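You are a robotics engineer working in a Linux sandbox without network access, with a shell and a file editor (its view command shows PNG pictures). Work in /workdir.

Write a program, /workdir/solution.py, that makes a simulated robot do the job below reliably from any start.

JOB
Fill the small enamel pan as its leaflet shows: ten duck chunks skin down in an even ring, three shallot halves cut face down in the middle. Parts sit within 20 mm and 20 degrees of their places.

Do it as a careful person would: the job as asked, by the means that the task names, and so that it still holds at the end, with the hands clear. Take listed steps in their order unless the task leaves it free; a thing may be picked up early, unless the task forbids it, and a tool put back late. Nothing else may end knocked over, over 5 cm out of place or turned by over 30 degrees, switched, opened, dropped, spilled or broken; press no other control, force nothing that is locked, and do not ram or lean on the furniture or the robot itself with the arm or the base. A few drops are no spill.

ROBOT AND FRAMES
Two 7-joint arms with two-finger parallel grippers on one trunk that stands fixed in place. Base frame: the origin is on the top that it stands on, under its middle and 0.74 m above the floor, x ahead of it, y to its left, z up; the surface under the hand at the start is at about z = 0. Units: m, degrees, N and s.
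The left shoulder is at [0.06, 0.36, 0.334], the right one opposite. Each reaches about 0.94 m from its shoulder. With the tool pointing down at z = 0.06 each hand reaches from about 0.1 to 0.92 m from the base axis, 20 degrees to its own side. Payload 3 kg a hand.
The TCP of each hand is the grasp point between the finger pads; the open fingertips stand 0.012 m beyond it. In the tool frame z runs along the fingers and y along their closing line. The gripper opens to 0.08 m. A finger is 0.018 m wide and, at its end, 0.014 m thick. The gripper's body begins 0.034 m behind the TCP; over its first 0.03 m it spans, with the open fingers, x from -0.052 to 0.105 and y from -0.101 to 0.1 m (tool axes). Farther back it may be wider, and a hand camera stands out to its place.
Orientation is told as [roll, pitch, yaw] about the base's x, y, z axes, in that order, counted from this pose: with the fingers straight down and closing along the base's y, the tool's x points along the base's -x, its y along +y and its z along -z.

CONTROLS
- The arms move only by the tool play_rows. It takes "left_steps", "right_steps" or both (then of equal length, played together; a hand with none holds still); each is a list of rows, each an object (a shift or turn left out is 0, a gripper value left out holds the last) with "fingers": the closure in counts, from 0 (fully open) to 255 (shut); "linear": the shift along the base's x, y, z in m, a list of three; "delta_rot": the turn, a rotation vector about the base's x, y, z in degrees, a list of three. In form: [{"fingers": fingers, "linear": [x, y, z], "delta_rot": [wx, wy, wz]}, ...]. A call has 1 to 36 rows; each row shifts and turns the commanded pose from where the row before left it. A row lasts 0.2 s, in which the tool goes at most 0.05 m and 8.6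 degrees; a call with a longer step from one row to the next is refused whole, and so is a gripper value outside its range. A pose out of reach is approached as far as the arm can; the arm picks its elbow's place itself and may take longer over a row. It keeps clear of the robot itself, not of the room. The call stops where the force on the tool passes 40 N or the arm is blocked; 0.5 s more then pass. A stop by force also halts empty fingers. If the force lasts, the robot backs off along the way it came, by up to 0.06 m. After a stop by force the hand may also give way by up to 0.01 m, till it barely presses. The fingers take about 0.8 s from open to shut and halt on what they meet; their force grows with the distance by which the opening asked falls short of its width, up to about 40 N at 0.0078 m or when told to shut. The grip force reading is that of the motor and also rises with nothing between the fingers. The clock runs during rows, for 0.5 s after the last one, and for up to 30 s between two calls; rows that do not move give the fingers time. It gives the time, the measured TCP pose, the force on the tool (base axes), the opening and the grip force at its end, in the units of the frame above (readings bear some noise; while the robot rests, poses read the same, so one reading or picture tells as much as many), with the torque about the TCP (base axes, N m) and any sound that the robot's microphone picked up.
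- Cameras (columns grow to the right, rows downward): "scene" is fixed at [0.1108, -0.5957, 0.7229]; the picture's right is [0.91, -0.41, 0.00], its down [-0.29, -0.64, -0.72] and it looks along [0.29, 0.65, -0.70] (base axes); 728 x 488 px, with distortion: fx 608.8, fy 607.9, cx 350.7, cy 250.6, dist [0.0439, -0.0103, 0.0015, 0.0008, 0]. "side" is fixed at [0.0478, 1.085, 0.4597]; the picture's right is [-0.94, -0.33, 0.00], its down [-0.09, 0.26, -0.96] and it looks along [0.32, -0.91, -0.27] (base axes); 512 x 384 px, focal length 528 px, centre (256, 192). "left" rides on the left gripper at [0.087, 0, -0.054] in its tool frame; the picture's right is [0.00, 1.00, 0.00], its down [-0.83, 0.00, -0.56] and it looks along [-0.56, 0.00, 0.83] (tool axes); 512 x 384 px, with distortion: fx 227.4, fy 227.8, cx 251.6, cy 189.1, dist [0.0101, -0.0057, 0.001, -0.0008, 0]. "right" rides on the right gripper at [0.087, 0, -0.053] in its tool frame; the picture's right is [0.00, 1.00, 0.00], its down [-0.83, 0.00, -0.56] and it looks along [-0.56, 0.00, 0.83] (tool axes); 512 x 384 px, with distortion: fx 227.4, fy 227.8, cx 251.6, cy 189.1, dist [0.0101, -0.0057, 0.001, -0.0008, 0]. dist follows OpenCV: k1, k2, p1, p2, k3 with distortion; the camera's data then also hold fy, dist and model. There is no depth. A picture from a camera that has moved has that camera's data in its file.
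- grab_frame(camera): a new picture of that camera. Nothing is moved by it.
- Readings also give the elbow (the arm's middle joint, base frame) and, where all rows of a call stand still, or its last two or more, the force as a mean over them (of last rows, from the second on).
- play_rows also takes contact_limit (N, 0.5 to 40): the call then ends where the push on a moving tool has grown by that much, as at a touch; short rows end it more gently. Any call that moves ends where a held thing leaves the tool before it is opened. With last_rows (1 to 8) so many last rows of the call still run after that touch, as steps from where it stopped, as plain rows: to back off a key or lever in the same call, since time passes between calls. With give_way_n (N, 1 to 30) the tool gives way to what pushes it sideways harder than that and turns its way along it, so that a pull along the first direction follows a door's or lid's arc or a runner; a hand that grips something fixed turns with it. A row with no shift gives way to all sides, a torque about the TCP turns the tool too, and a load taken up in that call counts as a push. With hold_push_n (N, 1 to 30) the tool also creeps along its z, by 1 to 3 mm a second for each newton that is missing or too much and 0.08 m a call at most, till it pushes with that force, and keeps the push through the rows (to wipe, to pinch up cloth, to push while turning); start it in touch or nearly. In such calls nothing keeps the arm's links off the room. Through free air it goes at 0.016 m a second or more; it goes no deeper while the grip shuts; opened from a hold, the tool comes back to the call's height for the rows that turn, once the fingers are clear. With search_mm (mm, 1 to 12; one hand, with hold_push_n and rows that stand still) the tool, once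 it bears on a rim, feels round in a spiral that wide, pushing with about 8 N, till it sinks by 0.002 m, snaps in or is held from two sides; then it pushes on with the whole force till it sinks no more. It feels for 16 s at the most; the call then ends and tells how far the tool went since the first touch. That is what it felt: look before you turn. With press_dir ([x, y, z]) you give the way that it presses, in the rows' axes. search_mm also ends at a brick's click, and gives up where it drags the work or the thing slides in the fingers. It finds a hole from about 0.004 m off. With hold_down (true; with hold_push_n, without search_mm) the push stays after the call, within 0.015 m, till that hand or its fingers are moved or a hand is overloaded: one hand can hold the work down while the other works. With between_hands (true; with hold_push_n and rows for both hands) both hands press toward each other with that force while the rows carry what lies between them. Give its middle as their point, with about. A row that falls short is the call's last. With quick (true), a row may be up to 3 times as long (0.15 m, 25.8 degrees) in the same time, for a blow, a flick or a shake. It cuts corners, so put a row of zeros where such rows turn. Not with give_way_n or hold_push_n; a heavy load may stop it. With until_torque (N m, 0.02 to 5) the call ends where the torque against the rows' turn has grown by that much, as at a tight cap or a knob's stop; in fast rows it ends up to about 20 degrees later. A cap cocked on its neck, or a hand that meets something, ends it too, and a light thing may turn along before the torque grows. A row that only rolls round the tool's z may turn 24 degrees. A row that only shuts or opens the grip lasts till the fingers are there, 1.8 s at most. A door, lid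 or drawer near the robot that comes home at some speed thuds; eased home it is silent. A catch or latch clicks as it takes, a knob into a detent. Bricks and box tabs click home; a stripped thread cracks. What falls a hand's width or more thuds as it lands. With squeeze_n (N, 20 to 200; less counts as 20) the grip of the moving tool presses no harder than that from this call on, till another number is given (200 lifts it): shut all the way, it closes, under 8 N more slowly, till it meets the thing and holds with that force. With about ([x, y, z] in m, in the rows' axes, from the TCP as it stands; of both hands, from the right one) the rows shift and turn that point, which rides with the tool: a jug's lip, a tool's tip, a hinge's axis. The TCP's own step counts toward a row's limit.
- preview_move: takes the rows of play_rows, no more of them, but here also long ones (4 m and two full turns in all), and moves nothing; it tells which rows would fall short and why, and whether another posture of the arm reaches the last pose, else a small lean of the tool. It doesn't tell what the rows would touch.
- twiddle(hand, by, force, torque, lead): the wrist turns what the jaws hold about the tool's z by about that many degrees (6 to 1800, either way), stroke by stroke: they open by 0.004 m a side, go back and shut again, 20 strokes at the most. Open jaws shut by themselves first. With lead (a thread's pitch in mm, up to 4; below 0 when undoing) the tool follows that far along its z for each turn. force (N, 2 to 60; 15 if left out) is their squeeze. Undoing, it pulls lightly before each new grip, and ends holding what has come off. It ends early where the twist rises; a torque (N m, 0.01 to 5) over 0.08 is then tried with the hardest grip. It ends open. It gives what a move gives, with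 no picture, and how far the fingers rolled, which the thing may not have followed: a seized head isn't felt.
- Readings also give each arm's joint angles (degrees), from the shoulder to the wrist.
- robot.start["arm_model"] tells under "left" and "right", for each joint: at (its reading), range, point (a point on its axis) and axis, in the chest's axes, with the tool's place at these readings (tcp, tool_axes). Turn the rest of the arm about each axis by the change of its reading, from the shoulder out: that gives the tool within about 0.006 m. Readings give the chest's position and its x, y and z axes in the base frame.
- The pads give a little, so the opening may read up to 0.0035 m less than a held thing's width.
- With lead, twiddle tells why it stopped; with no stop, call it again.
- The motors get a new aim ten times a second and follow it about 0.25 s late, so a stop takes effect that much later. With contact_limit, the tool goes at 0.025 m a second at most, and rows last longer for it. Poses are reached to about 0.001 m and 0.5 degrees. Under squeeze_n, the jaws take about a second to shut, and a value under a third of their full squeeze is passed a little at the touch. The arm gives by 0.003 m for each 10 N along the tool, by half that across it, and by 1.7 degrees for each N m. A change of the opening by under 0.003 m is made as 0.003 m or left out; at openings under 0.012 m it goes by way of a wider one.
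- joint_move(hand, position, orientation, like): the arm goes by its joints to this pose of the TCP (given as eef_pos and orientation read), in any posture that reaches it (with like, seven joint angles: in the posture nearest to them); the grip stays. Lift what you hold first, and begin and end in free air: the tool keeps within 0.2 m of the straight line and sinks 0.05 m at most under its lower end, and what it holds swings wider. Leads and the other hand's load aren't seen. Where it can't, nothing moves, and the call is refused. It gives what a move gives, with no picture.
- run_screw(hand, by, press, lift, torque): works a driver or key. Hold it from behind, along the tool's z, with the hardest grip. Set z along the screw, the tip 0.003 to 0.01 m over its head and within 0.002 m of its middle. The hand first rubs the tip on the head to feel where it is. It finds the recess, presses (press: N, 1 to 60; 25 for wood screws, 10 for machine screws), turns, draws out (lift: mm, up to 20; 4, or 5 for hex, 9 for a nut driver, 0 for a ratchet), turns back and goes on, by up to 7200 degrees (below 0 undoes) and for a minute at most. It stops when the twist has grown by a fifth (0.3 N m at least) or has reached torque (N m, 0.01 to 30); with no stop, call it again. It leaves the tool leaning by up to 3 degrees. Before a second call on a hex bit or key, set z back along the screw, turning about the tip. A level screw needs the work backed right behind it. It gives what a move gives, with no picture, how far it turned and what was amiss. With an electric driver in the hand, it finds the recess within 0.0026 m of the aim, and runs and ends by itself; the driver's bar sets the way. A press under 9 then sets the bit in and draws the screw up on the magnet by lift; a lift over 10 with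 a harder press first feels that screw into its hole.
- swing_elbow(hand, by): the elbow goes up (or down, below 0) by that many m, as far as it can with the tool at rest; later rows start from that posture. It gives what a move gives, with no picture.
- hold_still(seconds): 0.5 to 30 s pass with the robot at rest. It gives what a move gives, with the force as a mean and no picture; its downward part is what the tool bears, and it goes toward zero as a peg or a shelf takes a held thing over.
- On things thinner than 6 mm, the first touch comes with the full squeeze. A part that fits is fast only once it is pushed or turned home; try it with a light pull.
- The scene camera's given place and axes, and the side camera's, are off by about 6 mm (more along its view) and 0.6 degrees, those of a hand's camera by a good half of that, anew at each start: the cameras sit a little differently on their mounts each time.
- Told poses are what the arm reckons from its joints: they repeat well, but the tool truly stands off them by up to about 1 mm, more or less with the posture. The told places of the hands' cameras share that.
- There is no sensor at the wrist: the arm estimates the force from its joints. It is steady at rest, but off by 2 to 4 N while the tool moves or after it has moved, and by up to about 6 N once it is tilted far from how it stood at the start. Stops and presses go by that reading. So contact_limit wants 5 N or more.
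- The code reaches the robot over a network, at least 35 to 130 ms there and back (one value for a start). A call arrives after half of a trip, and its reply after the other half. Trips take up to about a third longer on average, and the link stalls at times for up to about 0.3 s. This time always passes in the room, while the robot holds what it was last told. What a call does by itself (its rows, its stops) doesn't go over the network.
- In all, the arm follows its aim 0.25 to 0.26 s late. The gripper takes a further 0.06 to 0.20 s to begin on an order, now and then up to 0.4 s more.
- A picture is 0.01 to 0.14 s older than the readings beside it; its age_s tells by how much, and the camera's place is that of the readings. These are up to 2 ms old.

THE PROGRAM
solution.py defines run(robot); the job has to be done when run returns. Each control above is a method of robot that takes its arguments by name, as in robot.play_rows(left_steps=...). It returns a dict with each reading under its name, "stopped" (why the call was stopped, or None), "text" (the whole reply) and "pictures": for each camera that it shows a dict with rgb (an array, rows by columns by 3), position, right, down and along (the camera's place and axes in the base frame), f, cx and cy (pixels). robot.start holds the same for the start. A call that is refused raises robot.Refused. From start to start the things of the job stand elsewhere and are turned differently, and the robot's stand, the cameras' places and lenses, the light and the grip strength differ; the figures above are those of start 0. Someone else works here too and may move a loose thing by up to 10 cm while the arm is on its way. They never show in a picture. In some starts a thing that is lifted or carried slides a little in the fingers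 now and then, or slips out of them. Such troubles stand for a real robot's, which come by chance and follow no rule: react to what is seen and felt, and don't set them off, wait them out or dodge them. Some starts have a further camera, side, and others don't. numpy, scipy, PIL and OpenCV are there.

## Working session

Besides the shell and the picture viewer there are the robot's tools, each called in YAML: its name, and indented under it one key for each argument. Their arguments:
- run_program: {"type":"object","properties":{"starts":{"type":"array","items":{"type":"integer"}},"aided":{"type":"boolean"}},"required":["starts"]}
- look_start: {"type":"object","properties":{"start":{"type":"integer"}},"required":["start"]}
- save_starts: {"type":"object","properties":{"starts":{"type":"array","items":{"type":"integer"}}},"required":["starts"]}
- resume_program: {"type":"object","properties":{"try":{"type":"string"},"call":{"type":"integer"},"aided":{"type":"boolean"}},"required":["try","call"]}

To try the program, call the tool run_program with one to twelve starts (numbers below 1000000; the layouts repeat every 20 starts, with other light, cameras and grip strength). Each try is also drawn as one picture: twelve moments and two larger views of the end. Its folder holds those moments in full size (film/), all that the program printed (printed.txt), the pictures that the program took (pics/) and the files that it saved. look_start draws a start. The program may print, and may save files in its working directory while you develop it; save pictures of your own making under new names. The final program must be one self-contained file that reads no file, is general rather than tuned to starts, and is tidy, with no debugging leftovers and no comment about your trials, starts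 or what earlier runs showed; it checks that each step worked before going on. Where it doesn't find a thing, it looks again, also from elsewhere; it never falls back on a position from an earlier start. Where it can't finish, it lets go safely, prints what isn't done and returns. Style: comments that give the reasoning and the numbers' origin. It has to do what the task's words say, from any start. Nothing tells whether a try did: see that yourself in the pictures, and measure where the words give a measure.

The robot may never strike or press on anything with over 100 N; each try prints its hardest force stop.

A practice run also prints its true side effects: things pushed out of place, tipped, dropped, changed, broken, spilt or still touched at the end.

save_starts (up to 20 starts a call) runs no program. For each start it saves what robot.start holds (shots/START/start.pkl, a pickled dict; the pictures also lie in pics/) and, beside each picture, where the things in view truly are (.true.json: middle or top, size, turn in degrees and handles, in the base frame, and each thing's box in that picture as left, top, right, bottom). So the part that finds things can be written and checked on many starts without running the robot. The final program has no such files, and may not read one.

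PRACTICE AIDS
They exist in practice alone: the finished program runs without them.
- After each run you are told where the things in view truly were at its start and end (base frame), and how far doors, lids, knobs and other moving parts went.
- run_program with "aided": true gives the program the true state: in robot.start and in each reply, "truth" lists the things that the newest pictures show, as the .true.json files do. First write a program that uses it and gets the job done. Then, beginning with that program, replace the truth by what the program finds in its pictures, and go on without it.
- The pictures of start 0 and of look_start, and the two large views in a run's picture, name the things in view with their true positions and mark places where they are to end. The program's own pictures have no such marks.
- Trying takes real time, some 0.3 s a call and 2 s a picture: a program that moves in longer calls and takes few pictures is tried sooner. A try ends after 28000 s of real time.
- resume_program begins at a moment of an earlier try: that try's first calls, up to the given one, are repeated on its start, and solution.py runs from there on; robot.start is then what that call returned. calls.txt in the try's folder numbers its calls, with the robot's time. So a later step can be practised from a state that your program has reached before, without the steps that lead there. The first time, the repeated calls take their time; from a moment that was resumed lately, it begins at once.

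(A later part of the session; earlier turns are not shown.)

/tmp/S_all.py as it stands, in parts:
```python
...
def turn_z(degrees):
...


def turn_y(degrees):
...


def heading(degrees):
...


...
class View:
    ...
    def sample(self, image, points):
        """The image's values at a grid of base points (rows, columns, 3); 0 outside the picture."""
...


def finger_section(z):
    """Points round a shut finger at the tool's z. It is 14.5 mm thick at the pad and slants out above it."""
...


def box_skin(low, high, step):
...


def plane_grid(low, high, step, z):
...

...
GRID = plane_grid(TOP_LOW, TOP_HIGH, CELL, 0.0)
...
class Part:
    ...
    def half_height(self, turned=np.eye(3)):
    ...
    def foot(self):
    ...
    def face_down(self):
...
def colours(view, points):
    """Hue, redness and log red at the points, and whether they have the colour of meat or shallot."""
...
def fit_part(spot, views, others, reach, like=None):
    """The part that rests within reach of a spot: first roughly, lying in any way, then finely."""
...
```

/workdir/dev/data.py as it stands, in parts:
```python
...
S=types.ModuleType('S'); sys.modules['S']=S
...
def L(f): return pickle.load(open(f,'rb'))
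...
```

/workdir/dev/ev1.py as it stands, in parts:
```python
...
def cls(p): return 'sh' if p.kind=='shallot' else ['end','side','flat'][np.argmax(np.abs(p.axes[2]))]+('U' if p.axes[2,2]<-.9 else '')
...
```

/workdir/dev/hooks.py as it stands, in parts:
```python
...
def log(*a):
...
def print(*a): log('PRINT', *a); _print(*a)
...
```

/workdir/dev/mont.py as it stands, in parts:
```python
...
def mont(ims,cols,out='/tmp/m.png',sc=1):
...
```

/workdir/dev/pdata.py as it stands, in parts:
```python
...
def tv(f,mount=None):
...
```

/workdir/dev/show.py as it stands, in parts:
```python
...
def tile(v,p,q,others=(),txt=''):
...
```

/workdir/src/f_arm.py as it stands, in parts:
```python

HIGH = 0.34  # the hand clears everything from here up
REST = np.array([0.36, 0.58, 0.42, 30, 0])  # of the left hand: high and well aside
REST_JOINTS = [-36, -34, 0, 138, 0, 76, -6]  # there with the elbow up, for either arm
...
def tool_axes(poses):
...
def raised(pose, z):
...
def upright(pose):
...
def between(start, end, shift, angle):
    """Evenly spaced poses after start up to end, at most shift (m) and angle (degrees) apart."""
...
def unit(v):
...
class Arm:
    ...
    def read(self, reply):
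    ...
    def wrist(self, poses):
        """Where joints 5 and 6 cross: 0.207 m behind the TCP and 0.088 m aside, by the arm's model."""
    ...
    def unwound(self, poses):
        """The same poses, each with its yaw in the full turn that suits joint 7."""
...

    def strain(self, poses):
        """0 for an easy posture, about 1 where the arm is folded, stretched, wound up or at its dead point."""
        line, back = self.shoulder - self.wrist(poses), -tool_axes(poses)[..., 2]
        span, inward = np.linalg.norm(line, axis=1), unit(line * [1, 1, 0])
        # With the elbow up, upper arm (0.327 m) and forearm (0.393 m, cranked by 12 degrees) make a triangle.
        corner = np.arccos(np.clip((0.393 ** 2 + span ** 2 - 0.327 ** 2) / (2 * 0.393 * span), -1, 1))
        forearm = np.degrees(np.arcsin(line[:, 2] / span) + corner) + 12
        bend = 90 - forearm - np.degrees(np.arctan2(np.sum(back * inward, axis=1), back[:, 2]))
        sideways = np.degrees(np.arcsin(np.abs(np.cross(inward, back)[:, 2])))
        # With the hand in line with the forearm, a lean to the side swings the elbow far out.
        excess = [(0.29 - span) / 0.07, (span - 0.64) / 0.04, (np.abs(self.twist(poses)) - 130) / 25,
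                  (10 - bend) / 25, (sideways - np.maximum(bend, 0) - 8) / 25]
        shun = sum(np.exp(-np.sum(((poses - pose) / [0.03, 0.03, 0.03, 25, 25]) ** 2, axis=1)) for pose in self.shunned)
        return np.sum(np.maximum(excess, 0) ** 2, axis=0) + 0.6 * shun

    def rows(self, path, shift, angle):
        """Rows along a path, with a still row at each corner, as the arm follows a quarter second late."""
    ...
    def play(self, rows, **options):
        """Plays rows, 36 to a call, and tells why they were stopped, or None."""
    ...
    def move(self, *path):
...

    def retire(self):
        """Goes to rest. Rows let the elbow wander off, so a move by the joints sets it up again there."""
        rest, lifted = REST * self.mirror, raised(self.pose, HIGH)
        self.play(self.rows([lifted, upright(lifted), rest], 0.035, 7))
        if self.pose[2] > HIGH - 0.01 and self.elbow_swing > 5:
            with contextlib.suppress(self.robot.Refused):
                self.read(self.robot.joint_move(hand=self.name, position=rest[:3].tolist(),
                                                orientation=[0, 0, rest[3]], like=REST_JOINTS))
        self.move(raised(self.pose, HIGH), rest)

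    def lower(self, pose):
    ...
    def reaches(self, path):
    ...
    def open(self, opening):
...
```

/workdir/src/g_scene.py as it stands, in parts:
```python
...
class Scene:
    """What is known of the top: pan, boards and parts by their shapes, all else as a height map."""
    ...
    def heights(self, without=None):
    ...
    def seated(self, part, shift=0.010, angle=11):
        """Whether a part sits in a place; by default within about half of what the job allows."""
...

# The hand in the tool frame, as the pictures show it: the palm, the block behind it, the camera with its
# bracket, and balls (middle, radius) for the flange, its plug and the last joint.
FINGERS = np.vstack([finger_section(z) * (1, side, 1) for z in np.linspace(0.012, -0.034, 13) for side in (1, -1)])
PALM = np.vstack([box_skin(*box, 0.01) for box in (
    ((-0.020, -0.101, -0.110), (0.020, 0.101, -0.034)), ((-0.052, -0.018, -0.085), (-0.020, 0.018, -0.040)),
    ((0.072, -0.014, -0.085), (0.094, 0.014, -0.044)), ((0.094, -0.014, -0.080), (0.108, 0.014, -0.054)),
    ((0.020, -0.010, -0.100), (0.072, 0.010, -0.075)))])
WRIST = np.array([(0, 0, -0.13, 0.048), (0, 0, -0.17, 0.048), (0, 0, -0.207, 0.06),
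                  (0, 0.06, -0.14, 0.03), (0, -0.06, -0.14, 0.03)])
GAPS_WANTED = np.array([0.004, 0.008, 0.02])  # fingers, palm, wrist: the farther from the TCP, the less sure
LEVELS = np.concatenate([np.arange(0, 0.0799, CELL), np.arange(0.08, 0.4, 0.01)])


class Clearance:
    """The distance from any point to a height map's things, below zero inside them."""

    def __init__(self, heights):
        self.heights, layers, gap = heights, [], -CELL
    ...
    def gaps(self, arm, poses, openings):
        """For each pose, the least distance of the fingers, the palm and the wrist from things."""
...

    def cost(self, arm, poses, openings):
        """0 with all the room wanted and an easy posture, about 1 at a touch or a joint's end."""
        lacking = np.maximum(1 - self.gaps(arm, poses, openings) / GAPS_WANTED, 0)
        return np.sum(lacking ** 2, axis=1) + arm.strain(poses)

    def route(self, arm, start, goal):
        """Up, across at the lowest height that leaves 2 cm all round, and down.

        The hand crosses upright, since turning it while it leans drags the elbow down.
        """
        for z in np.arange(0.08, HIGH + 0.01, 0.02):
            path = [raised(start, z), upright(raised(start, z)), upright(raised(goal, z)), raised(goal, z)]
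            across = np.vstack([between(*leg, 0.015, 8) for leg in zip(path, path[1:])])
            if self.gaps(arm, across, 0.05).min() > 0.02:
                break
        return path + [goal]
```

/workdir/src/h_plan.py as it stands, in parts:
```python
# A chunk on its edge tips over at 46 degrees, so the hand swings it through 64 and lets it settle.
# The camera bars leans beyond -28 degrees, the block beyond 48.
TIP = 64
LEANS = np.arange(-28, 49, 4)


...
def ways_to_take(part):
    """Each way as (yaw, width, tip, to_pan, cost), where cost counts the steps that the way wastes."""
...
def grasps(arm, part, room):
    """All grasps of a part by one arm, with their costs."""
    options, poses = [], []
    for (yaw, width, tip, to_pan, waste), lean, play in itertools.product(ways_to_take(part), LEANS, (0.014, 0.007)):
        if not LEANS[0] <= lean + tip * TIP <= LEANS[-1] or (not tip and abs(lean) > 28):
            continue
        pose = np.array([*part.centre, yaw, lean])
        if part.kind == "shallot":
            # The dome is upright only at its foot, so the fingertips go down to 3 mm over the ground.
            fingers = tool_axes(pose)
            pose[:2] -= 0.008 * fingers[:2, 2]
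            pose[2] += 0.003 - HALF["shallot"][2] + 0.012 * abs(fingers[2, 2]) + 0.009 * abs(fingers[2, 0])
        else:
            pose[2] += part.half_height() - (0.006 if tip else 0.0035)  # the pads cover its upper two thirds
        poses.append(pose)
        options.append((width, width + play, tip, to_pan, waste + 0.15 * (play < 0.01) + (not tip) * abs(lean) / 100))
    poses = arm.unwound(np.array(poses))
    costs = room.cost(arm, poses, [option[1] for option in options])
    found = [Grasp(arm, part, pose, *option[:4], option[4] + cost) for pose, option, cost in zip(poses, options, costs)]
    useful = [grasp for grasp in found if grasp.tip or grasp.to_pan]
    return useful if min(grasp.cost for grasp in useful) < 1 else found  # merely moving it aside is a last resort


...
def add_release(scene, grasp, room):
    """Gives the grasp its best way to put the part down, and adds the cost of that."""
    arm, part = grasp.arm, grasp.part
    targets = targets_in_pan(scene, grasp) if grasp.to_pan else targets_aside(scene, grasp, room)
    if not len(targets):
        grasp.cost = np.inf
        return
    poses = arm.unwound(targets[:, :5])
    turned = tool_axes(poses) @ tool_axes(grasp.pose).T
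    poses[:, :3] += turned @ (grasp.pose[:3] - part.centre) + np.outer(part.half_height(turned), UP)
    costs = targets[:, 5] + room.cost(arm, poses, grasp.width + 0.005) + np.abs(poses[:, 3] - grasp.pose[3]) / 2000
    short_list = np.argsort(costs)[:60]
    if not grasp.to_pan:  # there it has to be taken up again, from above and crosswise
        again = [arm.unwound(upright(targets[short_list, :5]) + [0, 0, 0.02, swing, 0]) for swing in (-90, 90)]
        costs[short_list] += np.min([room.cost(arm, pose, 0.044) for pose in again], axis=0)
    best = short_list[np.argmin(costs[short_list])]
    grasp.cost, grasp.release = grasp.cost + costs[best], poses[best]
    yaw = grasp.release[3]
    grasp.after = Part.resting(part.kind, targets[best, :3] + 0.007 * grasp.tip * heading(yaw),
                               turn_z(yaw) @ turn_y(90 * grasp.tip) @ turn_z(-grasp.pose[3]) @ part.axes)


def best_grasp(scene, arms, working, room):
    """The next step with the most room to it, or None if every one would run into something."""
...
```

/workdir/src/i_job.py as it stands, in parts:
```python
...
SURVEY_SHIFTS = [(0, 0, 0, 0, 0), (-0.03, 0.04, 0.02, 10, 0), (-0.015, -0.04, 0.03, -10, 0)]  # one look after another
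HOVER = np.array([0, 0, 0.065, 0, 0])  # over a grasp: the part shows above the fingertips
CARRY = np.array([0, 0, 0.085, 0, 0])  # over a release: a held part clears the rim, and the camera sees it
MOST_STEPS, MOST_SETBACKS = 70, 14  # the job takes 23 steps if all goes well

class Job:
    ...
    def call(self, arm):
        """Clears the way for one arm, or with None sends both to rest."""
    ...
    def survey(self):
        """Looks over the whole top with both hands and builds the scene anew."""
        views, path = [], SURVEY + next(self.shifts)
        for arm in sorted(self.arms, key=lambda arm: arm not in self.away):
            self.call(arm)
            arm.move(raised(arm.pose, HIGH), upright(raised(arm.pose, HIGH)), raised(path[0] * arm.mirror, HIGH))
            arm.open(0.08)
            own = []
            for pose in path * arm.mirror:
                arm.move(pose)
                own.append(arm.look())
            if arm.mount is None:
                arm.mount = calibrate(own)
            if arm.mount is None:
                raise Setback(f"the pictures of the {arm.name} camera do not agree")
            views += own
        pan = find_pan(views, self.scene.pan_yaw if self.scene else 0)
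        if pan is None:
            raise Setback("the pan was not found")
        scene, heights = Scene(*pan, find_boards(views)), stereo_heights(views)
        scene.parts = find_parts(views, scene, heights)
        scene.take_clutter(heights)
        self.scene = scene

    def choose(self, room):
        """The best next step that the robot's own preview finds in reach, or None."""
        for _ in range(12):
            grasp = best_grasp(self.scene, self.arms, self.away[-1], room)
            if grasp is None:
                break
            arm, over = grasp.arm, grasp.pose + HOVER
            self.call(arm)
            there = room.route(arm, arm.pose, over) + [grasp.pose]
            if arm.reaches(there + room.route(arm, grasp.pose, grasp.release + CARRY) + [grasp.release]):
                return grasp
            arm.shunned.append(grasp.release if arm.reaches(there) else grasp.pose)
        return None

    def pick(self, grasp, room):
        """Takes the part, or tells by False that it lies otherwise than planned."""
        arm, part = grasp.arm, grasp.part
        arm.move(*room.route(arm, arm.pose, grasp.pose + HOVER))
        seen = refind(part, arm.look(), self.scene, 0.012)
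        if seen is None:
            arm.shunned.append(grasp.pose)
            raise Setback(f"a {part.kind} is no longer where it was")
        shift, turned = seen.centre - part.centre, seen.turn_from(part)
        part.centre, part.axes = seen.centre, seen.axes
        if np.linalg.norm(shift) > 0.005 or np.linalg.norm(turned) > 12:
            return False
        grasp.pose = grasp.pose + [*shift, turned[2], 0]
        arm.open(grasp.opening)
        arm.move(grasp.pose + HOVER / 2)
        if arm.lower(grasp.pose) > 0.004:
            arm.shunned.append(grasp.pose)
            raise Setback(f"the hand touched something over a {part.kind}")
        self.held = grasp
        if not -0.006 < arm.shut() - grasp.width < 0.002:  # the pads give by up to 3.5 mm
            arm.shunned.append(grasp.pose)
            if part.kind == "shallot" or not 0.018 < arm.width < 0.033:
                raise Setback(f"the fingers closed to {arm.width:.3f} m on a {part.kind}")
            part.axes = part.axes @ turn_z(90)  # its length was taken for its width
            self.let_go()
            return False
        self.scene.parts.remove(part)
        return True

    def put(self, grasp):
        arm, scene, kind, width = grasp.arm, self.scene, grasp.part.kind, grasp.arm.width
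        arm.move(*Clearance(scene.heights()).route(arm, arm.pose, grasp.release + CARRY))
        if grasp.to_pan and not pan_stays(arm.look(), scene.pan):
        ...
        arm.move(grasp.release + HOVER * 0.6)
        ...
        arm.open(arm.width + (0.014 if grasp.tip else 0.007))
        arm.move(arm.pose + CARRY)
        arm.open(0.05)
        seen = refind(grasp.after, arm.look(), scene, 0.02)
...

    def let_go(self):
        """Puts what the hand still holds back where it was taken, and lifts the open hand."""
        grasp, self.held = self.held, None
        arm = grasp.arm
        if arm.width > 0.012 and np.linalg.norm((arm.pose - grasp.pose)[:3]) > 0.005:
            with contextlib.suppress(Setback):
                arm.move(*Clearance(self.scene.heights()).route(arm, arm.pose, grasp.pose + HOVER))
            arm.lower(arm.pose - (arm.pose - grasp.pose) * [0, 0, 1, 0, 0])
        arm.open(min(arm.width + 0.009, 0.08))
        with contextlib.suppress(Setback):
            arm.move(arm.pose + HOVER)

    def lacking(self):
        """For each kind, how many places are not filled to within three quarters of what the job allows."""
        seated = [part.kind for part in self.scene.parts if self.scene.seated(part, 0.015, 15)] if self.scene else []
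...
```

```bash
cd /workdir && cp -r src /tmp/src_v1 && python3 - <<'P'
import re
def sub(f,a,b):
    s=open(f).read(); assert s.count(a)==1,(f,a,s.count(a)); open(f,'w').write(s.replace(a,b))
g='src/g_scene.py'; f='src/f_arm.py'; h='src/h_plan.py'; j='src/i_job.py'
s=open(g).read()
i0=s.index("# The hand in the tool frame"); i1=s.index("GAPS_WANTED =")
open(g,'w').write(s[:i0]+s[i1:])
sub(f,'''HIGH = 0.34  # the hand clears everything from here up
''','''# The hand in the tool frame, as the pictures show it: the palm, the block behind it, the camera with its
# bracket, and balls (middle, radius) for the flange, its plug and the last joint.
FINGERS = np.vstack([finger_section(z) * (1, side, 1) for z in np.linspace(0.012, -0.034, 13) for side in (1, -1)])
BOXES = [((-0.020, -0.101, -0.110), (0.020, 0.101, -0.034)), ((-0.052, -0.018, -0.085), (-0.020, 0.018, -0.040)),
         ((0.072, -0.014, -0.085), (0.094, 0.014, -0.044)), ((0.094, -0.014, -0.080), (0.108, 0.014, -0.054)),
         ((0.020, -0.010, -0.100), (0.072, 0.010, -0.075))]
PALM = np.vstack([box_skin(*box, 0.01) for box in BOXES])
WRIST = np.array([(0, 0, -0.13, 0.048), (0, 0, -0.17, 0.048), (0, 0, -0.207, 0.06),
                  (0, 0.06, -0.14, 0.03), (0, -0.06, -0.14, 0.03)])
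# All of that more coarsely, as balls, with the fingers half open.
OUTLINE = np.vstack([box_skin(*box, 0.045) for box in BOXES + [((-0.009, -0.037, -0.034), (0.009, 0.037, 0.012))]])
OUTLINE = np.vstack([np.pad(OUTLINE, ((0, 0), (0, 1))), WRIST])
# Heights, and how near to the axis of either pedestal the robot's preview lets a hand come there.
KEEP_OUT = (0.145, 0.30), (0.095, 0.14)

LOW, HIGH = 0.067, 0.34  # from here up the hand clears the parts and the rim, from there everything
''')
sub(f,'''    def strain(self, poses):
        """0 for an easy posture, about 1 where the arm is folded, stretched, wound up or at its dead point."""
''','''    def from_pedestals(self, poses):
        """How much room the hand has before the robot holds it back from a pedestal or a shoulder."""
        x, y, z = np.moveaxis(poses[:, None, :3] + OUTLINE[:, :3] @ np.swapaxes(tool_axes(poses), 1, 2), 2, 0)
        distance = np.hypot(x - self.shoulder[0], np.abs(y) - abs(self.shoulder[1])) - OUTLINE[:, 3]
        return np.min(distance - np.interp(z, *KEEP_OUT), axis=1)

    def unhindered(self, pose):
        """The pose, shifted out from the nearer pedestal till the hand has room and the arm can fold to it."""
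        outward = unit(pose[:2] - self.shoulder[:2] * [1, np.copysign(1, pose[1]) * self.side])
        poses = pose + np.outer(np.arange(0, 0.3, 0.005), [*outward, 0, 0, 0])
        span = np.linalg.norm((self.wrist(poses) - self.shoulder)[:, :2], axis=1)  # 0.21 m at joint 4's end
        return poses[np.argmax((self.from_pedestals(poses) > 0.015) & (span > 0.25))]

    def way_up(self, pose, z):
        """Straight out from among the parts, on up to z, and upright there."""
        above = [raised(pose, LOW + 0.02), raised(pose, z), upright(raised(pose, z))]
        return [raised(pose, LOW), *map(self.unhindered, above)]

    def strain(self, poses):
        """0 for an easy posture, about 1 where the arm is folded, stretched, wound up or in its own way."""
''')
sub(f,'''                  (10 - bend) / 25, (sideways - np.maximum(bend, 0) - 8) / 25]
        shun = sum(np.exp(-np.sum(((poses - pose) / [0.03, 0.03, 0.03, 25, 25]) ** 2, axis=1)) for pose in self.shunned)
        return np.sum(np.maximum(excess, 0) ** 2, axis=0) + 0.6 * shun
''','''                  (10 - bend) / 25, (sideways - np.maximum(bend, 0) - 8) / 25, 1 - self.from_pedestals(poses) / 0.012]
        strain = np.sum(np.maximum(excess, 0) ** 2, axis=0)
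        for pose in self.shunned:  # such a pose is as good as barred, and those like it are suspect
            apart = np.sum(((poses - pose) / [0.03, 0.03, 0.03, 25, 25]) ** 2, axis=1)
            strain += 0.4 * np.exp(-apart) + 2 * np.exp(-80 * apart)
        return strain
''')
sub(f,'''    def retire(self):
        """Goes to rest. Rows let the elbow wander off, so a move by the joints sets it up again there."""
        rest, lifted = REST * self.mirror, raised(self.pose, HIGH)
        self.play(self.rows([lifted, upright(lifted), rest], 0.035, 7))
        if self.pose[2] > HIGH - 0.01 and self.elbow_swing > 5:
''','''    def rise(self):
        """Goes up to where the hand clears everything."""
        self.play(self.rows(self.way_up(self.pose, HIGH), 0.035, 7))
        if self.pose[2] < HIGH - 0.01:  # the arm is in its own way; toward the top's middle it has room
            with contextlib.suppress(self.robot.Refused):
                self.read(self.robot.swing_elbow(hand=self.name, by=0.2))
            self.move(np.array([0.38, self.pose[1] / 2, HIGH, *self.pose[3:]]))

    def retire(self):
        """Goes to rest. Rows let the elbow wander off, so a move by the joints sets it up again there."""
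        rest = REST * self.mirror
        self.rise()
        self.play(self.rows([self.unhindered((self.pose + rest) / 2), rest], 0.035, 7))
        if self.elbow_swing > 5 or not self.resting():
''')
sub(f,'''        self.move(raised(self.pose, HIGH), rest)
''','''        self.move(rest)

    def resting(self):
        return np.allclose(self.pose, REST * self.mirror, atol=[0.01, 0.01, 0.01, 3, 3])
''')
s=open(g).read()
i0=s.index("        for z in np.arange(0.08, HIGH")
open(g,'w').write(s[:i0]+'''        for z in np.arange(LOW + 0.02, HIGH + 0.02, 0.02):
            up, down = arm.way_up(start, z), arm.way_up(goal, z)[::-1]
            across = up[2:] + [arm.unhindered((up[-1] + down[0]) / 2)] + down[:2]
            poses = np.vstack([between(*leg, 0.015, 8) for leg in zip(across, across[1:])])
            if self.gaps(arm, poses, 0.05).min() > 0.02:
                break
        return up[:2] + across + down[2:]
''')
sub(h,'''# The camera bars leans beyond -28 degrees, the block beyond 48.
TIP = 64
LEANS = np.arange(-28, 49, 4)
''','''# At a lean beyond -32 degrees the camera would meet the ground, beyond 52 the block.
TIP = 64
LEANS = np.arange(-32, 53, 4)
# The jaws' play round the part, the grip's shift toward the side of the lean, and what that choice costs.
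GRIPS = [(0.014, 0, 0), (0.007, 0, 0.15), (0.012, 0.004, 0.25)]
HOVER = np.array([0, 0, 0.065, 0, 0])  # over a grasp: the part shows above the fingertips
CARRY = np.array([0, 0, 0.085, 0, 0])  # over a release: a held part clears the rim, and the camera sees it
''')
sub(h,'''    for (yaw, width, tip, to_pan, waste), lean, play in itertools.product(ways_to_take(part), LEANS, (0.014, 0.007)):
        if not LEANS[0] <= lean + tip * TIP <= LEANS[-1] or (not tip and abs(lean) > 28):
            continue
        pose = np.array([*part.centre, yaw, lean])
''','''    for way, lean, (play, shift, risk) in itertools.product(ways_to_take(part), LEANS, GRIPS):
        yaw, width, tip, to_pan, waste = way
        if not LEANS[0] <= lean + tip * TIP <= LEANS[-1] or (to_pan and (abs(lean) > 28 or shift)):
            continue
        pose = np.array([*(part.centre + shift * np.sign(lean) * heading(yaw)), yaw, lean])
''')
sub(h,"waste + 0.15 * (play < 0.01) + (not tip)","waste + risk + (not tip)")
sub(h,'''    if not grasp.to_pan:  # there it has to be taken up again, from above and crosswise
        again = [arm.unwound(upright(targets[short_list, :5]) + [0, 0, 0.02, swing, 0]) for swing in (-90, 90)]
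        costs[short_list] += np.min([room.cost(arm, pose, 0.044) for pose in again], axis=0)
    best = short_list[np.argmin(costs[short_list])]
    grasp.cost, grasp.release = grasp.cost + costs[best], poses[best]
    yaw = grasp.release[3]
    grasp.after = Part.resting(part.kind, targets[best, :3] + 0.007 * grasp.tip * heading(yaw),
                               turn_z(yaw) @ turn_y(90 * grasp.tip) @ turn_z(-grasp.pose[3]) @ part.axes)
''','''    lying = turn_y(90 * grasp.tip) @ turn_z(-grasp.pose[3]) @ part.axes  # its axes after a release at yaw 0
    if not grasp.to_pan:  # there it has to be taken up again, for a step that gets it on
        onward = [(0, 0, 0.02, yaw, (0, -16, 48)[tip])
                  for yaw, _, tip, to_pan, _ in ways_to_take(Part(part.kind, part.centre, lying)) if tip or to_pan]
        costs[short_list] += np.min([room.cost(arm, arm.unwound(upright(targets[short_list, :5]) + way), 0.044)
                                     for way in onward], axis=0)
    best = short_list[np.argmin(costs[short_list])]
    grasp.release, yaw = poses[best], poses[best, 3]
    above = np.array([arm.unhindered(grasp.pose + HOVER), arm.unhindered(grasp.release + CARRY)])
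    grasp.cost += costs[best] + room.crowding(arm, above, grasp.opening).sum()
    grasp.after = Part.resting(part.kind, targets[best, :3] + 0.007 * grasp.tip * heading(yaw), turn_z(yaw) @ lying)
''')
sub(g,'''    def cost(self, arm, poses, openings):
        """0 with all the room wanted and an easy posture, about 1 at a touch or a joint's end."""
        lacking = np.maximum(1 - self.gaps(arm, poses, openings) / GAPS_WANTED, 0)
        return np.sum(lacking ** 2, axis=1) + arm.strain(poses)
''','''    def crowding(self, arm, poses, openings):
        """0 with all the room wanted, 1 at a touch."""
        return np.sum(np.maximum(1 - self.gaps(arm, poses, openings) / GAPS_WANTED, 0) ** 2, axis=1)

    def cost(self, arm, poses, openings):
        return self.crowding(arm, poses, openings) + arm.strain(poses)
''')
sub(j,'''HOVER = np.array([0, 0, 0.065, 0, 0])  # over a grasp: the part shows above the fingertips
CARRY = np.array([0, 0, 0.085, 0, 0])  # over a release: a held part clears the rim, and the camera sees it
''','')
sub(j,'''            arm.move(raised(arm.pose, HIGH), upright(raised(arm.pose, HIGH)), raised(path[0] * arm.mirror, HIGH))
''','''            if not arm.resting():
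                arm.retire()
            arm.move(raised(path[0] * arm.mirror, HIGH))
''')
sub(j,'''        for _ in range(12):
''','''        for _ in range(40):
''')
sub(j,'''            arm, over = grasp.arm, grasp.pose + HOVER
            self.call(arm)
            there = room.route(arm, arm.pose, over) + [grasp.pose]
            if arm.reaches(there + room.route(arm, grasp.pose, grasp.release + CARRY) + [grasp.release]):
                return grasp
            arm.shunned.append(grasp.release if arm.reaches(there) else grasp.pose)
''','''            arm = grasp.arm
            self.call(arm)
            there = room.route(arm, arm.pose, grasp.pose + HOVER) + [raised(grasp.pose, LOW), grasp.pose]
            onward = room.route(arm, grasp.pose, grasp.release + CARRY) + [raised(grasp.release, LOW), grasp.release]
            if arm.reaches(there + onward):
                return grasp
            if arm.resting():
                arm.shunned.append(grasp.release if arm.reaches(there) else grasp.pose)
            else:
                arm.retire()  # its present posture may be all that is in the way
''')
sub(j,"        arm.move(grasp.pose + HOVER / 2)\n","        arm.move(grasp.pose + HOVER / 2)\n")
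sub(j,"        arm.move(arm.pose + CARRY)\n","        arm.move(raised(arm.pose, LOW), arm.unhindered(arm.pose + CARRY))\n")
sub(g,"        return up[:2] + across + down[2:]\n","        return up[:2] + across + down[2:3]\n")
sub(g,'''        """Up, across at the lowest height that leaves 2 cm all round, and down.
''','''        """Up, across at the lowest height that leaves 2 cm all round, and down as near to goal as is unhindered.
''')
sub(j,'''                arm.move(*Clearance(self.scene.heights()).route(arm, arm.pose, grasp.pose + HOVER))
''','''                arm.move(*Clearance(self.scene.heights()).route(arm, arm.pose, grasp.pose + HOVER),
                         grasp.pose + HOVER / 2)
''')
sub(j,'''        arm.open(min(arm.width + 0.009, 0.08))
        with contextlib.suppress(Setback):
            arm.move(arm.pose + HOVER)
''','''        arm.open(min(arm.width + 0.009, 0.08))
''')
sub(j,'''where it was taken, and lifts the open hand."""''','''where it was taken, and opens the hand."""''')
P
cat > dev/plan.py <<'P'
import sys; sys.path.insert(0,'/workdir/dev')
from data import *
class Rob:
    class Refused(Exception): pass
    def __init__(s): s.start=L('/workdir/shots/1/start.pkl')
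def scene_of(f):
    d=L(f); sc=S.Scene(d['pan'],d['yaw'],d['boards']); sc.clutter=d['clutter']; sc.parts=[S.Part(*p) for p in d['parts']]; return sc
def ri(x): return np.round(x).astype(int).tolist()
def rp(p): return ri(p*[1000,1000,1000,1,1])
def simulate(sc,verbose=True):
    r=Rob(); arms=[S.Arm(r,'left'),S.Arm(r,'right')]; w=arms[1]; n=0; worst=0
    while n<40:
        t=time.time(); room=S.Clearance(sc.heights()); g=S.best_grasp(sc,arms,w,room)
        if g is None: break
        w=g.arm; n+=1; r1=S.Clearance(sc.heights(without=g.part)); base=0.2*abs(g.tip)-0.5*g.to_pan
        hov=g.arm.unhindered(g.pose+S.HOVER)-g.pose
        if verbose or g.cost-base>0.65: print(n,g.arm.name,g.part.kind,f'tip{g.tip} pan{int(g.to_pan)} cost {g.cost:.2f} open {g.opening:.3f}',rp(g.pose),ri(room.gaps(g.arm,g.pose[None],g.opening)[0]*1000),'ped',ri(g.arm.from_pedestals(g.pose[None])*1000),ri(hov[:2]*1000),'->',rp(g.release),ri(r1.gaps(g.arm,g.release[None],g.width+.005)[0]*1000),np.round(g.arm.strain(np.array([g.pose,g.release])),2),f'{time.time()-t:.1f}s')
        sc.parts.remove(g.part); sc.parts.append(g.after)
    print('steps',n,'seated',sum(sc.seated(p) for p in sc.parts))
if __name__=='__main__':
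    for f in sys.argv[1:]: print(f); simulate(scene_of(f),False)
P
ls runs/*/scene*.pkl; python3 dev/plan.py runs/013_start{24,28,31,36}/scene024.pkl
```

```text
runs/012_start1/scene024.pkl
runs/012_start1/scene107.pkl
runs/013_start24/scene024.pkl
runs/013_start24/scene102.pkl
runs/013_start24/scene126.pkl
runs/013_start24/scene150.pkl
runs/013_start28/scene024.pkl
runs/013_start31/scene024.pkl
runs/013_start31/scene098.pkl
runs/013_start31/scene127.pkl
runs/013_start31/scene151.pkl
runs/013_start31/scene175.pkl
runs/013_start36/scene024.pkl
runs/013_start36/scene090.pkl
runs/013_start36/scene115.pkl
runs/013_start36/scene152.pkl
runs/013_start36/scene176.pkl
runs/013_start36/scene200.pkl
runs/013_start24/scene024.pkl
3 right chunk tip1 pan0 cost 1.35 open 0.045 [364, 175, 28, 184, -20] [4, 10, 83] ped [207] [0, 0] -> [388, 227, 30, 140, 44] [5, 6, 75] [0.   0.01] 4.5s
4 right chunk tip1 pan0 cost 1.38 open 0.045 [324, -226, 28, 166, -24] [3, 17, 89] ped [143] [0, 0] -> [433, -205, 30, 100, 40] [5, 8, 45] [0. 0.] 4.1s
5 right chunk tip1 pan0 cost 1.51 open 0.045 [291, 169, 28, 180, -24] [3, 8, 81] ped [149] [0, 0] -> [293, 173, 30, 100, 40] [5, 4, 77] [0. 0.] 5.3s
6 right chunk tip1 pan0 cost 1.39 open 0.045 [216, 162, 28, 14, -20] [4, 19, 47] ped [42] [0, 0] -> [201, 166, 30, -20, 44] [5, 6, 60] [0.02 0.06] 2.9s
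7 left chunk tip-1 pan0 cost 1.66 open 0.045 [249, -226, 28, -4, 36] [3, 10, 75] ped [86] [0, 0] -> [317, -210, 30, 0, -28] [4, 15, 86] [0.   0.01] 5.8s
8 left shallot tip0 pan1 cost 1.46 open 0.040 [464, -291, 18, -240, 24] [-1, 11, 41] ped [200] [0, 0] -> [350, -30, 26, -134, 12] [6, 12, 101] [0.08 0.  ] 2.5s
22 left chunk tip1 pan0 cost 0.99 open 0.038 [360, -174, 28, -166, -12] [2, 14, 86] ped [212] [0, 0] -> [360, -185, 30, -140, 52] [5, 3, 49] [0. 0.] 1.2s
steps 23 seated 13
runs/013_start28/scene024.pkl
16 right chunk tip1 pan0 cost 1.07 open 0.045 [215, 332, 28, 188, -12] [4, 21, 65] ped [17] [15, -3] -> [421, -107, 30, 80, 52] [5, 7, 33] [0.02 0.  ] 2.5s
18 right chunk tip1 pan0 cost 1.02 open 0.045 [289, 331, 28, 180, -12] [4, 21, 87] ped [92] [0, 0] -> [421, -107, 30, 80, 52] [5, 7, 33] [0.3 0. ] 2.0s
20 right chunk tip0 pan0 cost 1.53 open 0.045 [250, 280, 31, 186, 0] [6, 20, 79] ped [24] [9, -4] -> [266, 280, 31, 220, 0] [9, 19, 79] [0. 0.] 1.5s
23 right chunk tip0 pan0 cost 1.64 open 0.040 [363, 330, 31, 74, -8] [5, 23, 80] ped [104] [0, 0] -> [350, 322, 31, 100, -8] [7, 16, 101] [0.03 0.  ] 1.4s
steps 25 seated 13
runs/013_start31/scene024.pkl
3 left shallot tip0 pan1 cost 0.52 open 0.047 [412, -280, 17, -60, -20] [3, 4, 56] ped [154] [0, 0] -> [300, 19, 22, -225, -20] [3, 10, 77] [0. 0.] 1.6s
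16 right chunk tip1 pan0 cost 0.95 open 0.045 [180, 228, 28, 184, -20] [4, 11, 84] ped [15] [0, 0] -> [369, 182, 30, 0, 44] [5, 5, 19] [0. 0.] 4.2s
22 right chunk tip1 pan0 cost 1.01 open 0.045 [327, 224, 28, -16, -12] [4, 3, 81] ped [78] [0, 0] -> [229, 222, 30, -20, 52] [5, 3, 50] [0. 0.] 1.5s
steps 23 seated 13
runs/013_start36/scene024.pkl
3 right chunk tip1 pan0 cost 1.35 open 0.045 [348, -78, 28, 190, -12] [4, 14, 86] ped [249] [0, 0] -> [435, -107, 30, 80, 52] [5, 9, 29] [0. 0.] 3.8s
4 right chunk tip1 pan0 cost 1.30 open 0.045 [309, -128, 28, 164, -16] [4, 27, 94] ped [157] [0, 0] -> [361, -121, 30, 120, 48] [5, 8, 50] [0. 0.] 3.7s
5 right shallot tip0 pan1 cost 1.38 open 0.040 [521, -147, 17, 0, -12] [-1, 7, 36] ped [293] [0, 0] -> [347, 76, 23, 45, -6] [6, 10, 100] [0.16 0.  ] 3.2s
16 left chunk tip1 pan0 cost 0.86 open 0.045 [423, 277, 28, -178, -16] [4, 5, 29] ped [235] [0, 0] -> [435, 327, 30, 80, 48] [4, 7, 22] [0. 0.] 3.4s
20 right chunk tip1 pan0 cost 1.03 open 0.045 [382, 326, 28, -10, -28] [3, 9, 85] ped [53] [0, 0] -> [359, 296, 30, 160, 36] [5, 16, 57] [0.33 0.03] 1.6s
22 right chunk tip1 pan0 cost 1.35 open 0.038 [236, 317, 28, 190, -16] [1, 27, 87] ped [43] [0, 0] -> [257, 292, 30, -20, 48] [5, 7, 58] [0.02 0.  ] 1.6s
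steps 23 seated 13
```

```bash
cd /workdir && grep -n "NONE\|KIND\|PRINT" runs/013_start*/log.txt runs/012_start1/log.txt | grep -v "did not arrive" | cut -c1-200; cat dev/pdata.py dev/ev1.py dev/show.py dev/ev2.py
```

```text
runs/013_start24/log.txt:274:[1365|1063] PRINT Not done: 1 of the 10 chunk places in the pan are not seen to be filled.
runs/013_start28/log.txt:147:[765|497] PRINT Not done: 3 of the 10 chunk places in the pan are not seen to be filled.
runs/013_start31/log.txt:148:[801|531]   see v73 NONE chunk [-13, -16, 1] [39, -88, 62] m-0.8 ERR [-13, 31, 1] 107
runs/013_start31/log.txt:149:[801|531] PRINT Looking again: a chunk is no longer where it was.
runs/013_start31/log.txt:283:[1396|1114] PRINT Not done: 1 of the 10 chunk places in the pan are not seen to be filled.
runs/013_start36/log.txt:110:[720|437]   see v65 NONE shallot [6, 2, -3] [0, 0, 0] m2.5 ERR [5, 1, -3] 0 KIND
runs/013_start36/log.txt:111:[720|437] PRINT Looking again: a chunk is no longer where it was.
runs/013_start36/log.txt:116:[837|527]   see v90 NONE shallot [5, 0, -3] [0, 0, 0] m2.5 ERR [4, -1, -3] 0 KIND
runs/013_start36/log.txt:117:[837|527] PRINT Looking again: a chunk is no longer where it was.
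runs/013_start36/log.txt:279:[1571|1155] PRINT Not done: 1 of the 10 chunk places in the pan are not seen to be filled.
import sys; sys.path.insert(0,'/workdir/dev')
from data import *
exec('def true_parts'+open('/workdir/dev/hooks.py').read().split('def true_parts')[1].split('def err')[0],S.__dict__)
def tv(f,mount=None):
    p=L(f); v=S.View(p,p.get('width',0.08),p['mount'] if mount is None else mount); v.truth=S.true_parts(p['truth']) if p.get('truth') else None; v.raw=p.get('truth'); v.f=f
    return v
def sets():
    out={}
    for s in STARTS:
        d=f'/workdir/runs/006_start{s}'; views(s)
        out[f'6s{s}']=[tv(f'{d}/{h}{i}.pkl',np.load(f'/tmp/mount_{s}{h}.npy')) for h in 'lr' for i in range(7)]
        out[f'6c{s}']=[tv(f,np.load(f'/tmp/mount_{s}{h}.npy')) for h in 'lr' for f in sorted(glob.glob(f'{d}/{h}c*.pkl'))]
    for s in (1,8,16,13):
        d=f'009_start{s}'; survey(d)
        out[f'9s{s}']=[tv(f'/workdir/runs/{d}/{h}{i}.pkl',np.load(f'/tmp/mount_{d}{h}.npy')) for h in 'lr' for i in range(12)]
    out['10c']=[tv(f'/workdir/runs/010_start1/v{n:03d}.pkl') for n in list(range(24,34))+list(range(58,64))+list(range(88,107))]
    out['10s']=[tv(f'/workdir/runs/010_start1/v{n:03d}.pkl') for n in range(64,88)]
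    return out
if __name__=='__main__':
    for k,vs in sets().items(): print(k,len(vs),[len(v.truth) if v.truth is not None else None for v in vs])
    print(vs[0].raw[:5])
from pdata import *
import collections
def cls(p): return 'sh' if p.kind=='shallot' else ['end','side','flat'][np.argmax(np.abs(p.axes[2]))]+('U' if p.axes[2,2]<-.9 else '')
def ang(p,q):
    if p.kind=='shallot' or q.kind=='shallot': return 0
    return min(np.degrees(S.Rotation.from_matrix(p.axes@S.turn_z(k)@q.axes.T).magnitude()) for k in (0,180))
def one(job):
    v,i=job; p=v.truth[i]; rng=np.random.default_rng(i)
    spot=p.centre-p.half_height()*S.UP+np.append(rng.uniform(-.005,.005,2),0)
    q=S.fit_part(spot,[v],[o for o in v.truth if o is not p],0.012)
    r=p.centre-v.place
    return v.f[14:],i,cls(p),cls(q),(q.centre-p.centre)*1000,ang(p,q),q.match,np.degrees(np.arccos(-r[2]/np.linalg.norm(r))),np.linalg.norm(r),(q.centre-p.centre)[:2]@r[:2]/np.linalg.norm(r[:2])*1000
def getjobs(D):
    jobs=[]
    for k,vs in D.items():
        if 'c' not in k: continue
        for v in vs:
            for i,p in enumerate(v.truth):
                r=p.centre-v.place; d=np.linalg.norm(r)
                if d<0.2 and -r[2]/d>0.62 and v.sample(v.open,p.centre+S.plane_grid((-.02,-.02),(.021,.021),.01,0)).all(): jobs.append((v,i))
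    return jobs
def report(R,tag=''):
    o=tag
    for c in ('sh','side','flat'):
        r=[x for x in R if x[2]==c]; g=[x for x in r if x[3]==c]; e=np.array([np.linalg.norm(x[4][:2]) for x in g])
        o+=f" | {c} {dict(collections.Counter(x[3] for x in r if x[3]!=c))} e{np.percentile(e,[50,90,100]).round(1)} r{np.mean([x[9] for x in g]):.1f} a{np.percentile([x[5] for x in g],[90,100]).round()}"
    print(o,flush=True)
if __name__=='__main__':
    jobs=getjobs(sets()); jobs=[j for k,j in enumerate(jobs) if '010' in j[0].f or k%2]
    for a in sys.argv[1:] or ['']:
        old=dict(S.__dict__); exec(a,S.__dict__); R=[one(j) for j in jobs]; report(R,a); S.__dict__.update(old)
    pickle.dump(R,open('/tmp/R.pkl','wb'))
from ev1 import *
def tile(v,p,q,others=(),txt=''):
    patch=p.centre+S.plane_grid((-.036,-.036),(.036,.036),.0004,0.005)
    im=(255*(v.sample(v.rgb,patch)[...,::-1]/255.)**.7).astype(np.uint8); l=q.surfaces(v.place,patch); a=im.copy()
    im[(l!=np.roll(l,1,0))|(l!=np.roll(l,1,1))]=(0,255,0)
    o=np.moveaxis(S.evidence(v,patch,[o for o in others if np.linalg.norm(o.centre-p.centre)<.09]),0,2)
    m=np.clip(np.dstack([o[...,6:8].max(2),o[...,2],o[...,:2].max(2)])*85,0,255).astype(np.uint8)
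    cv2.putText(a,txt,(2,12),0,.4,(255,255,255)); return np.vstack([a,im,m])
if __name__=='__main__':
    D=sets(); V={v.f[14:]:v for vs in D.values() for v in vs}; R=L('/tmp/R.pkl'); ims=[]
    bad=[x for x in R if x[2]!=x[3] or x[5]>10 or np.linalg.norm(x[4][:2])>2.5]
    for x in [x for x in bad if '010' in x[0] and x[2]!='sh'][:7]+[x for x in bad if '006' in x[0] and x[2]!='sh'][::3][:9]:
        v=V[x[0]]; p=v.truth[x[1]]; ot=[o for o in v.truth if o is not p]
        q=S.fit_part(p.centre-p.half_height()*S.UP,[v],ot,.012); ims.append(tile(v,p,q,ot,f'{x[0][-8:-4]} {x[2]}>{cls(q)} {x[7]:.0f}'))
    mont(ims,8)
from ev1 import *
D=sets(); S.WANTED={'shallot':30,'chunk':30}; S.LEAST_MATCH=0.4
for k in sys.argv[1:]:
    vs=D[k]; f=f'/tmp/hm_{k}.npy'
    if not os.path.exists(f): np.save(f,S.stereo_heights(vs))
    sc=S.Scene(*S.find_pan(vs,0),S.find_boards(vs)); t=time.time(); P=S.find_parts(vs,sc,np.load(f)); T=vs[-1].truth
    good=[];txt=''
    for q in P:
        p=min(T,key=lambda p:np.linalg.norm((p.centre-q.centre)[:2])); e=(q.centre-p.centre)*1000
        if np.linalg.norm(e[:2])<3 and cls(p)==cls(q) and ang(p,q)<8 and abs(e[2])<3: good.append([np.linalg.norm(e[:2]),ang(p,q),q.match])
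        else: txt+=f" | {cls(p)}>{cls(q)} {e.round()} m{q.match:.2f}"
    print(k,f'{time.time()-t:.0f}s',len(good),np.max(good,0)[:2].round(1).tolist(),np.min(good,0)[2].round(2),txt,flush=True)
```

```bash
cd /workdir/dev && cat mont.py && python3 - <<'P'
from show import *
import pdata
# colour statistics of the top faces per run and camera
def stats(run):
    out={}
    for f in sorted(glob.glob(f'/workdir/runs/{run}/v*.pkl'))[:130]:
        p=L(f)
        if not p.get('truth'): continue
        v=tv(f)
        for q in v.truth:
            r=q.centre-v.place; d=np.linalg.norm(r)
            if d>0.22 or -r[2]/d<0.7: continue
            if q.kind=='chunk' and not q.face_down(): continue
            pts=q.centre+S.plane_grid((-.006,-.006),(.0061,.0061),.001,q.half_height()-.001)
            if not v.sample(v.open,pts+[[0,0,0]]).all(): continue
            lk,_=S.colours(v,pts); out.setdefault((p['arm'],q.kind),[]).append(np.median(lk,axis=(0,1)))
        pan=[u for u in p['truth'] if 'enamel' in u['name']]
        if pan and int(f[-7:-4])<24:
            pts=np.array([*pan[0]['centre'][:2],0.005])+S.plane_grid((-.04,-.04),(.04,.04),.004,0); o=v.sample(v.open,pts)>0
            if o.mean()>.5: out.setdefault((p['arm'],'pan'),[]).append(np.median(v.sample(v.rgb,pts)[o],axis=0)*1.)
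        if int(f[-7:-4])<24:
            g=S.GRID[::5,::5]; o=v.sample(v.open,g)>0; c=v.sample(v.rgb,g)[o]*1.; w=(c[:,0]>1.15*c[:,1])&(c[:,1]>c[:,2])
            out.setdefault((p['arm'],'top'),[]).append(np.median(c[w],axis=0))
    for k in sorted(out):
        a=np.array(out[k])
        if k[1] in('pan','top'):
            m=np.median(a,0); print(run,k,m,'hue',np.degrees(np.arctan2(m[1]-m[2],m[0]-m[1])).round(1),'ratios',np.log(m[[0,2]]/m[1]).round(2))
        else: print(run,k,len(a),'hue',np.percentile(a[:,0],[5,50,95]).round(1),'red',np.percentile(a[:,1],[5,50,95]).round(2),'logR',np.percentile(a[:,2],[50]).round(2))
for r in ['012_start1']+[f'013_start{s}' for s in (24,28,31,36)]: stats(r)
ims=[]
for n in (65,90):
    v=tv(f'/workdir/runs/013_start36/v{n:03d}.pkl'); p=min([q for q in v.truth if q.kind=='chunk'],key=lambda q:np.linalg.norm(q.centre[:2]-L(v.f)['pose'][:2])); ot=[o for o in v.truth if o is not p]
    q=S.fit_part(p.foot(),[v],ot,.012); ims.append(tile(v,p,q,ot,cls(q))); ims.append(tile(v,p,p,ot,'true'))
mont(ims,4)
P
```

```text
import sys,pickle,cv2,numpy as np
def load(f):
    if f.endswith('.pkl'): return pickle.load(open(f,'rb'))['rgb'][:,:,::-1].copy()
    return cv2.imread(f)
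def mont(ims,cols,out='/tmp/m.png',sc=1):
    ims=[cv2.resize(i,None,fx=sc,fy=sc,interpolation=cv2.INTER_CUBIC if sc>1 else cv2.INTER_AREA) for i in ims]
    h=max(i.shape[0] for i in ims);w=max(i.shape[1] for i in ims)
    rows=-(-len(ims)//cols)
    o=np.zeros((rows*h,cols*w,3),np.uint8)
    for k,i in enumerate(ims): o[k//cols*h:k//cols*h+i.shape[0],k%cols*w:k%cols*w+i.shape[1]]=i
    cv2.imwrite(out,o)
if __name__=='__main__':
    mont([load(f) for f in sys.argv[3:]],int(sys.argv[1]),sc=float(sys.argv[2]))
012_start1 ('left', 'chunk') 22 hue [-0.6  2.   6. ] red [0.23 0.31 0.37] logR [5.11]
012_start1 ('left', 'pan') [190. 161. 113.] hue 58.9 ratios [ 0.17 -0.35]
012_start1 ('left', 'shallot') 12 hue [-9.4 -7.4 -6.6] red [0.23 0.25 0.27] logR [4.98]
012_start1 ('left', 'top') [128.5  85.   54. ] hue 35.5 ratios [ 0.41 -0.45]
012_start1 ('right', 'chunk') 56 hue [-0.9  0.8  8.5] red [0.21 0.31 0.43] logR [4.94]
012_start1 ('right', 'pan') [170. 148. 101.] hue 64.9 ratios [ 0.14 -0.38]
012_start1 ('right', 'shallot') 61 hue [-13.6  -9.3  -6.1] red [0.22 0.24 0.29] logR [4.89]
012_start1 ('right', 'top') [106.5  68.5  42. ] hue 34.9 ratios [ 0.44 -0.49]
013_start24 ('left', 'chunk') 29 hue [-3.7  0.8  5. ] red [0.24 0.33 0.39] logR [4.88]
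013_start24 ('left', 'pan') [195. 168. 117.] hue 62.1 ratios [ 0.15 -0.36]
013_start24 ('left', 'shallot') 36 hue [-15.8 -11.9 -10.4] red [0.2  0.24 0.27] logR [4.91]
013_start24 ('left', 'top') [95.  59.5 35. ] hue 34.6 ratios [ 0.47 -0.53]
013_start24 ('right', 'chunk') 35 hue [-4.2  0.   5. ] red [0.15 0.28 0.36] logR [4.9]
013_start24 ('right', 'pan') [184.  164.  117.5] hue 66.7 ratios [ 0.12 -0.33]
013_start24 ('right', 'shallot') 31 hue [-16.2 -14.4 -12.7] red [0.17 0.21 0.26] logR [4.89]
013_start24 ('right', 'top') [95.  62.5 39. ] hue 35.9 ratios [ 0.42 -0.47]
013_start28 ('left', 'chunk') 16 hue [-4.5 -1.1  1.3] red [0.22 0.28 0.32] logR [5.11]
013_start28 ('left', 'pan') [225. 204. 156.] hue 66.4 ratios [ 0.1  -0.27]
013_start28 ('left', 'shallot') 12 hue [-18.  -17.1 -15.7] red [0.16 0.19 0.21] logR [5.12]
013_start28 ('left', 'top') [118.5  81.5  55. ] hue 35.6 ratios [ 0.37 -0.39]
013_start28 ('right', 'chunk') 28 hue [-5.2 -1.4  3.1] red [0.14 0.27 0.32] logR [5.35]
013_start28 ('right', 'pan') [254. 254. 203.] hue 90.0 ratios [ 0.   -0.22]
013_start28 ('right', 'shallot') 42 hue [-20.4 -17.6 -15.4] red [0.16 0.19 0.21] logR [5.32]
013_start28 ('right', 'top') [156.5 105.   74.5] hue 30.6 ratios [ 0.4  -0.34]
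013_start31 ('left', 'chunk') 29 hue [-3.9 -1.4  2.8] red [0.17 0.35 0.4 ] logR [4.72]
013_start31 ('left', 'pan') [197. 179. 132.] hue 69.0 ratios [ 0.1 -0.3]
013_start31 ('left', 'shallot') 41 hue [-15.5 -14.   -7.7] red [0.2  0.23 0.29] logR [4.79]
013_start31 ('left', 'top') [82.5  55.5  35.75] hue 36.2 ratios [ 0.4  -0.44]
013_start31 ('right', 'chunk') 29 hue [-3.8 -1.8  1.8] red [0.19 0.28 0.39] logR [4.94]
013_start31 ('right', 'pan') [201. 190. 141.] hue 77.3 ratios [ 0.06 -0.3 ]
013_start31 ('right', 'shallot') 25 hue [-20.1 -16.6 -14.4] red [0.19 0.22 0.27] logR [4.77]
013_start31 ('right', 'top') [83.  57.  35.5] hue 39.6 ratios [ 0.38 -0.47]
013_start36 ('left', 'chunk') 12 hue [-9.7 -5.7 -0.3] red [0.24 0.3  0.33] logR [5.06]
013_start36 ('left', 'pan') [220. 197. 151.] hue 63.4 ratios [ 0.11 -0.27]
013_start36 ('left', 'shallot') 6 hue [-21.9 -21.2 -21. ] red [0.17 0.19 0.21] logR [5.13]
013_start36 ('left', 'top') [100.   67.5  44. ] hue 35.9 ratios [ 0.39 -0.43]
013_start36 ('right', 'chunk') 53 hue [-6.9 -2.8  1.5] red [0.15 0.3  0.38] logR [4.93]
013_start36 ('right', 'pan') [199. 177. 132.] hue 63.9 ratios [ 0.12 -0.29]
013_start36 ('right', 'shallot') 60 hue [-20.7 -18.4 -17.5] red [0.17 0.2  0.23] logR [4.97]
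013_start36 ('right', 'top') [89.  58.5 41. ] hue 29.8 ratios [ 0.42 -0.36]
```

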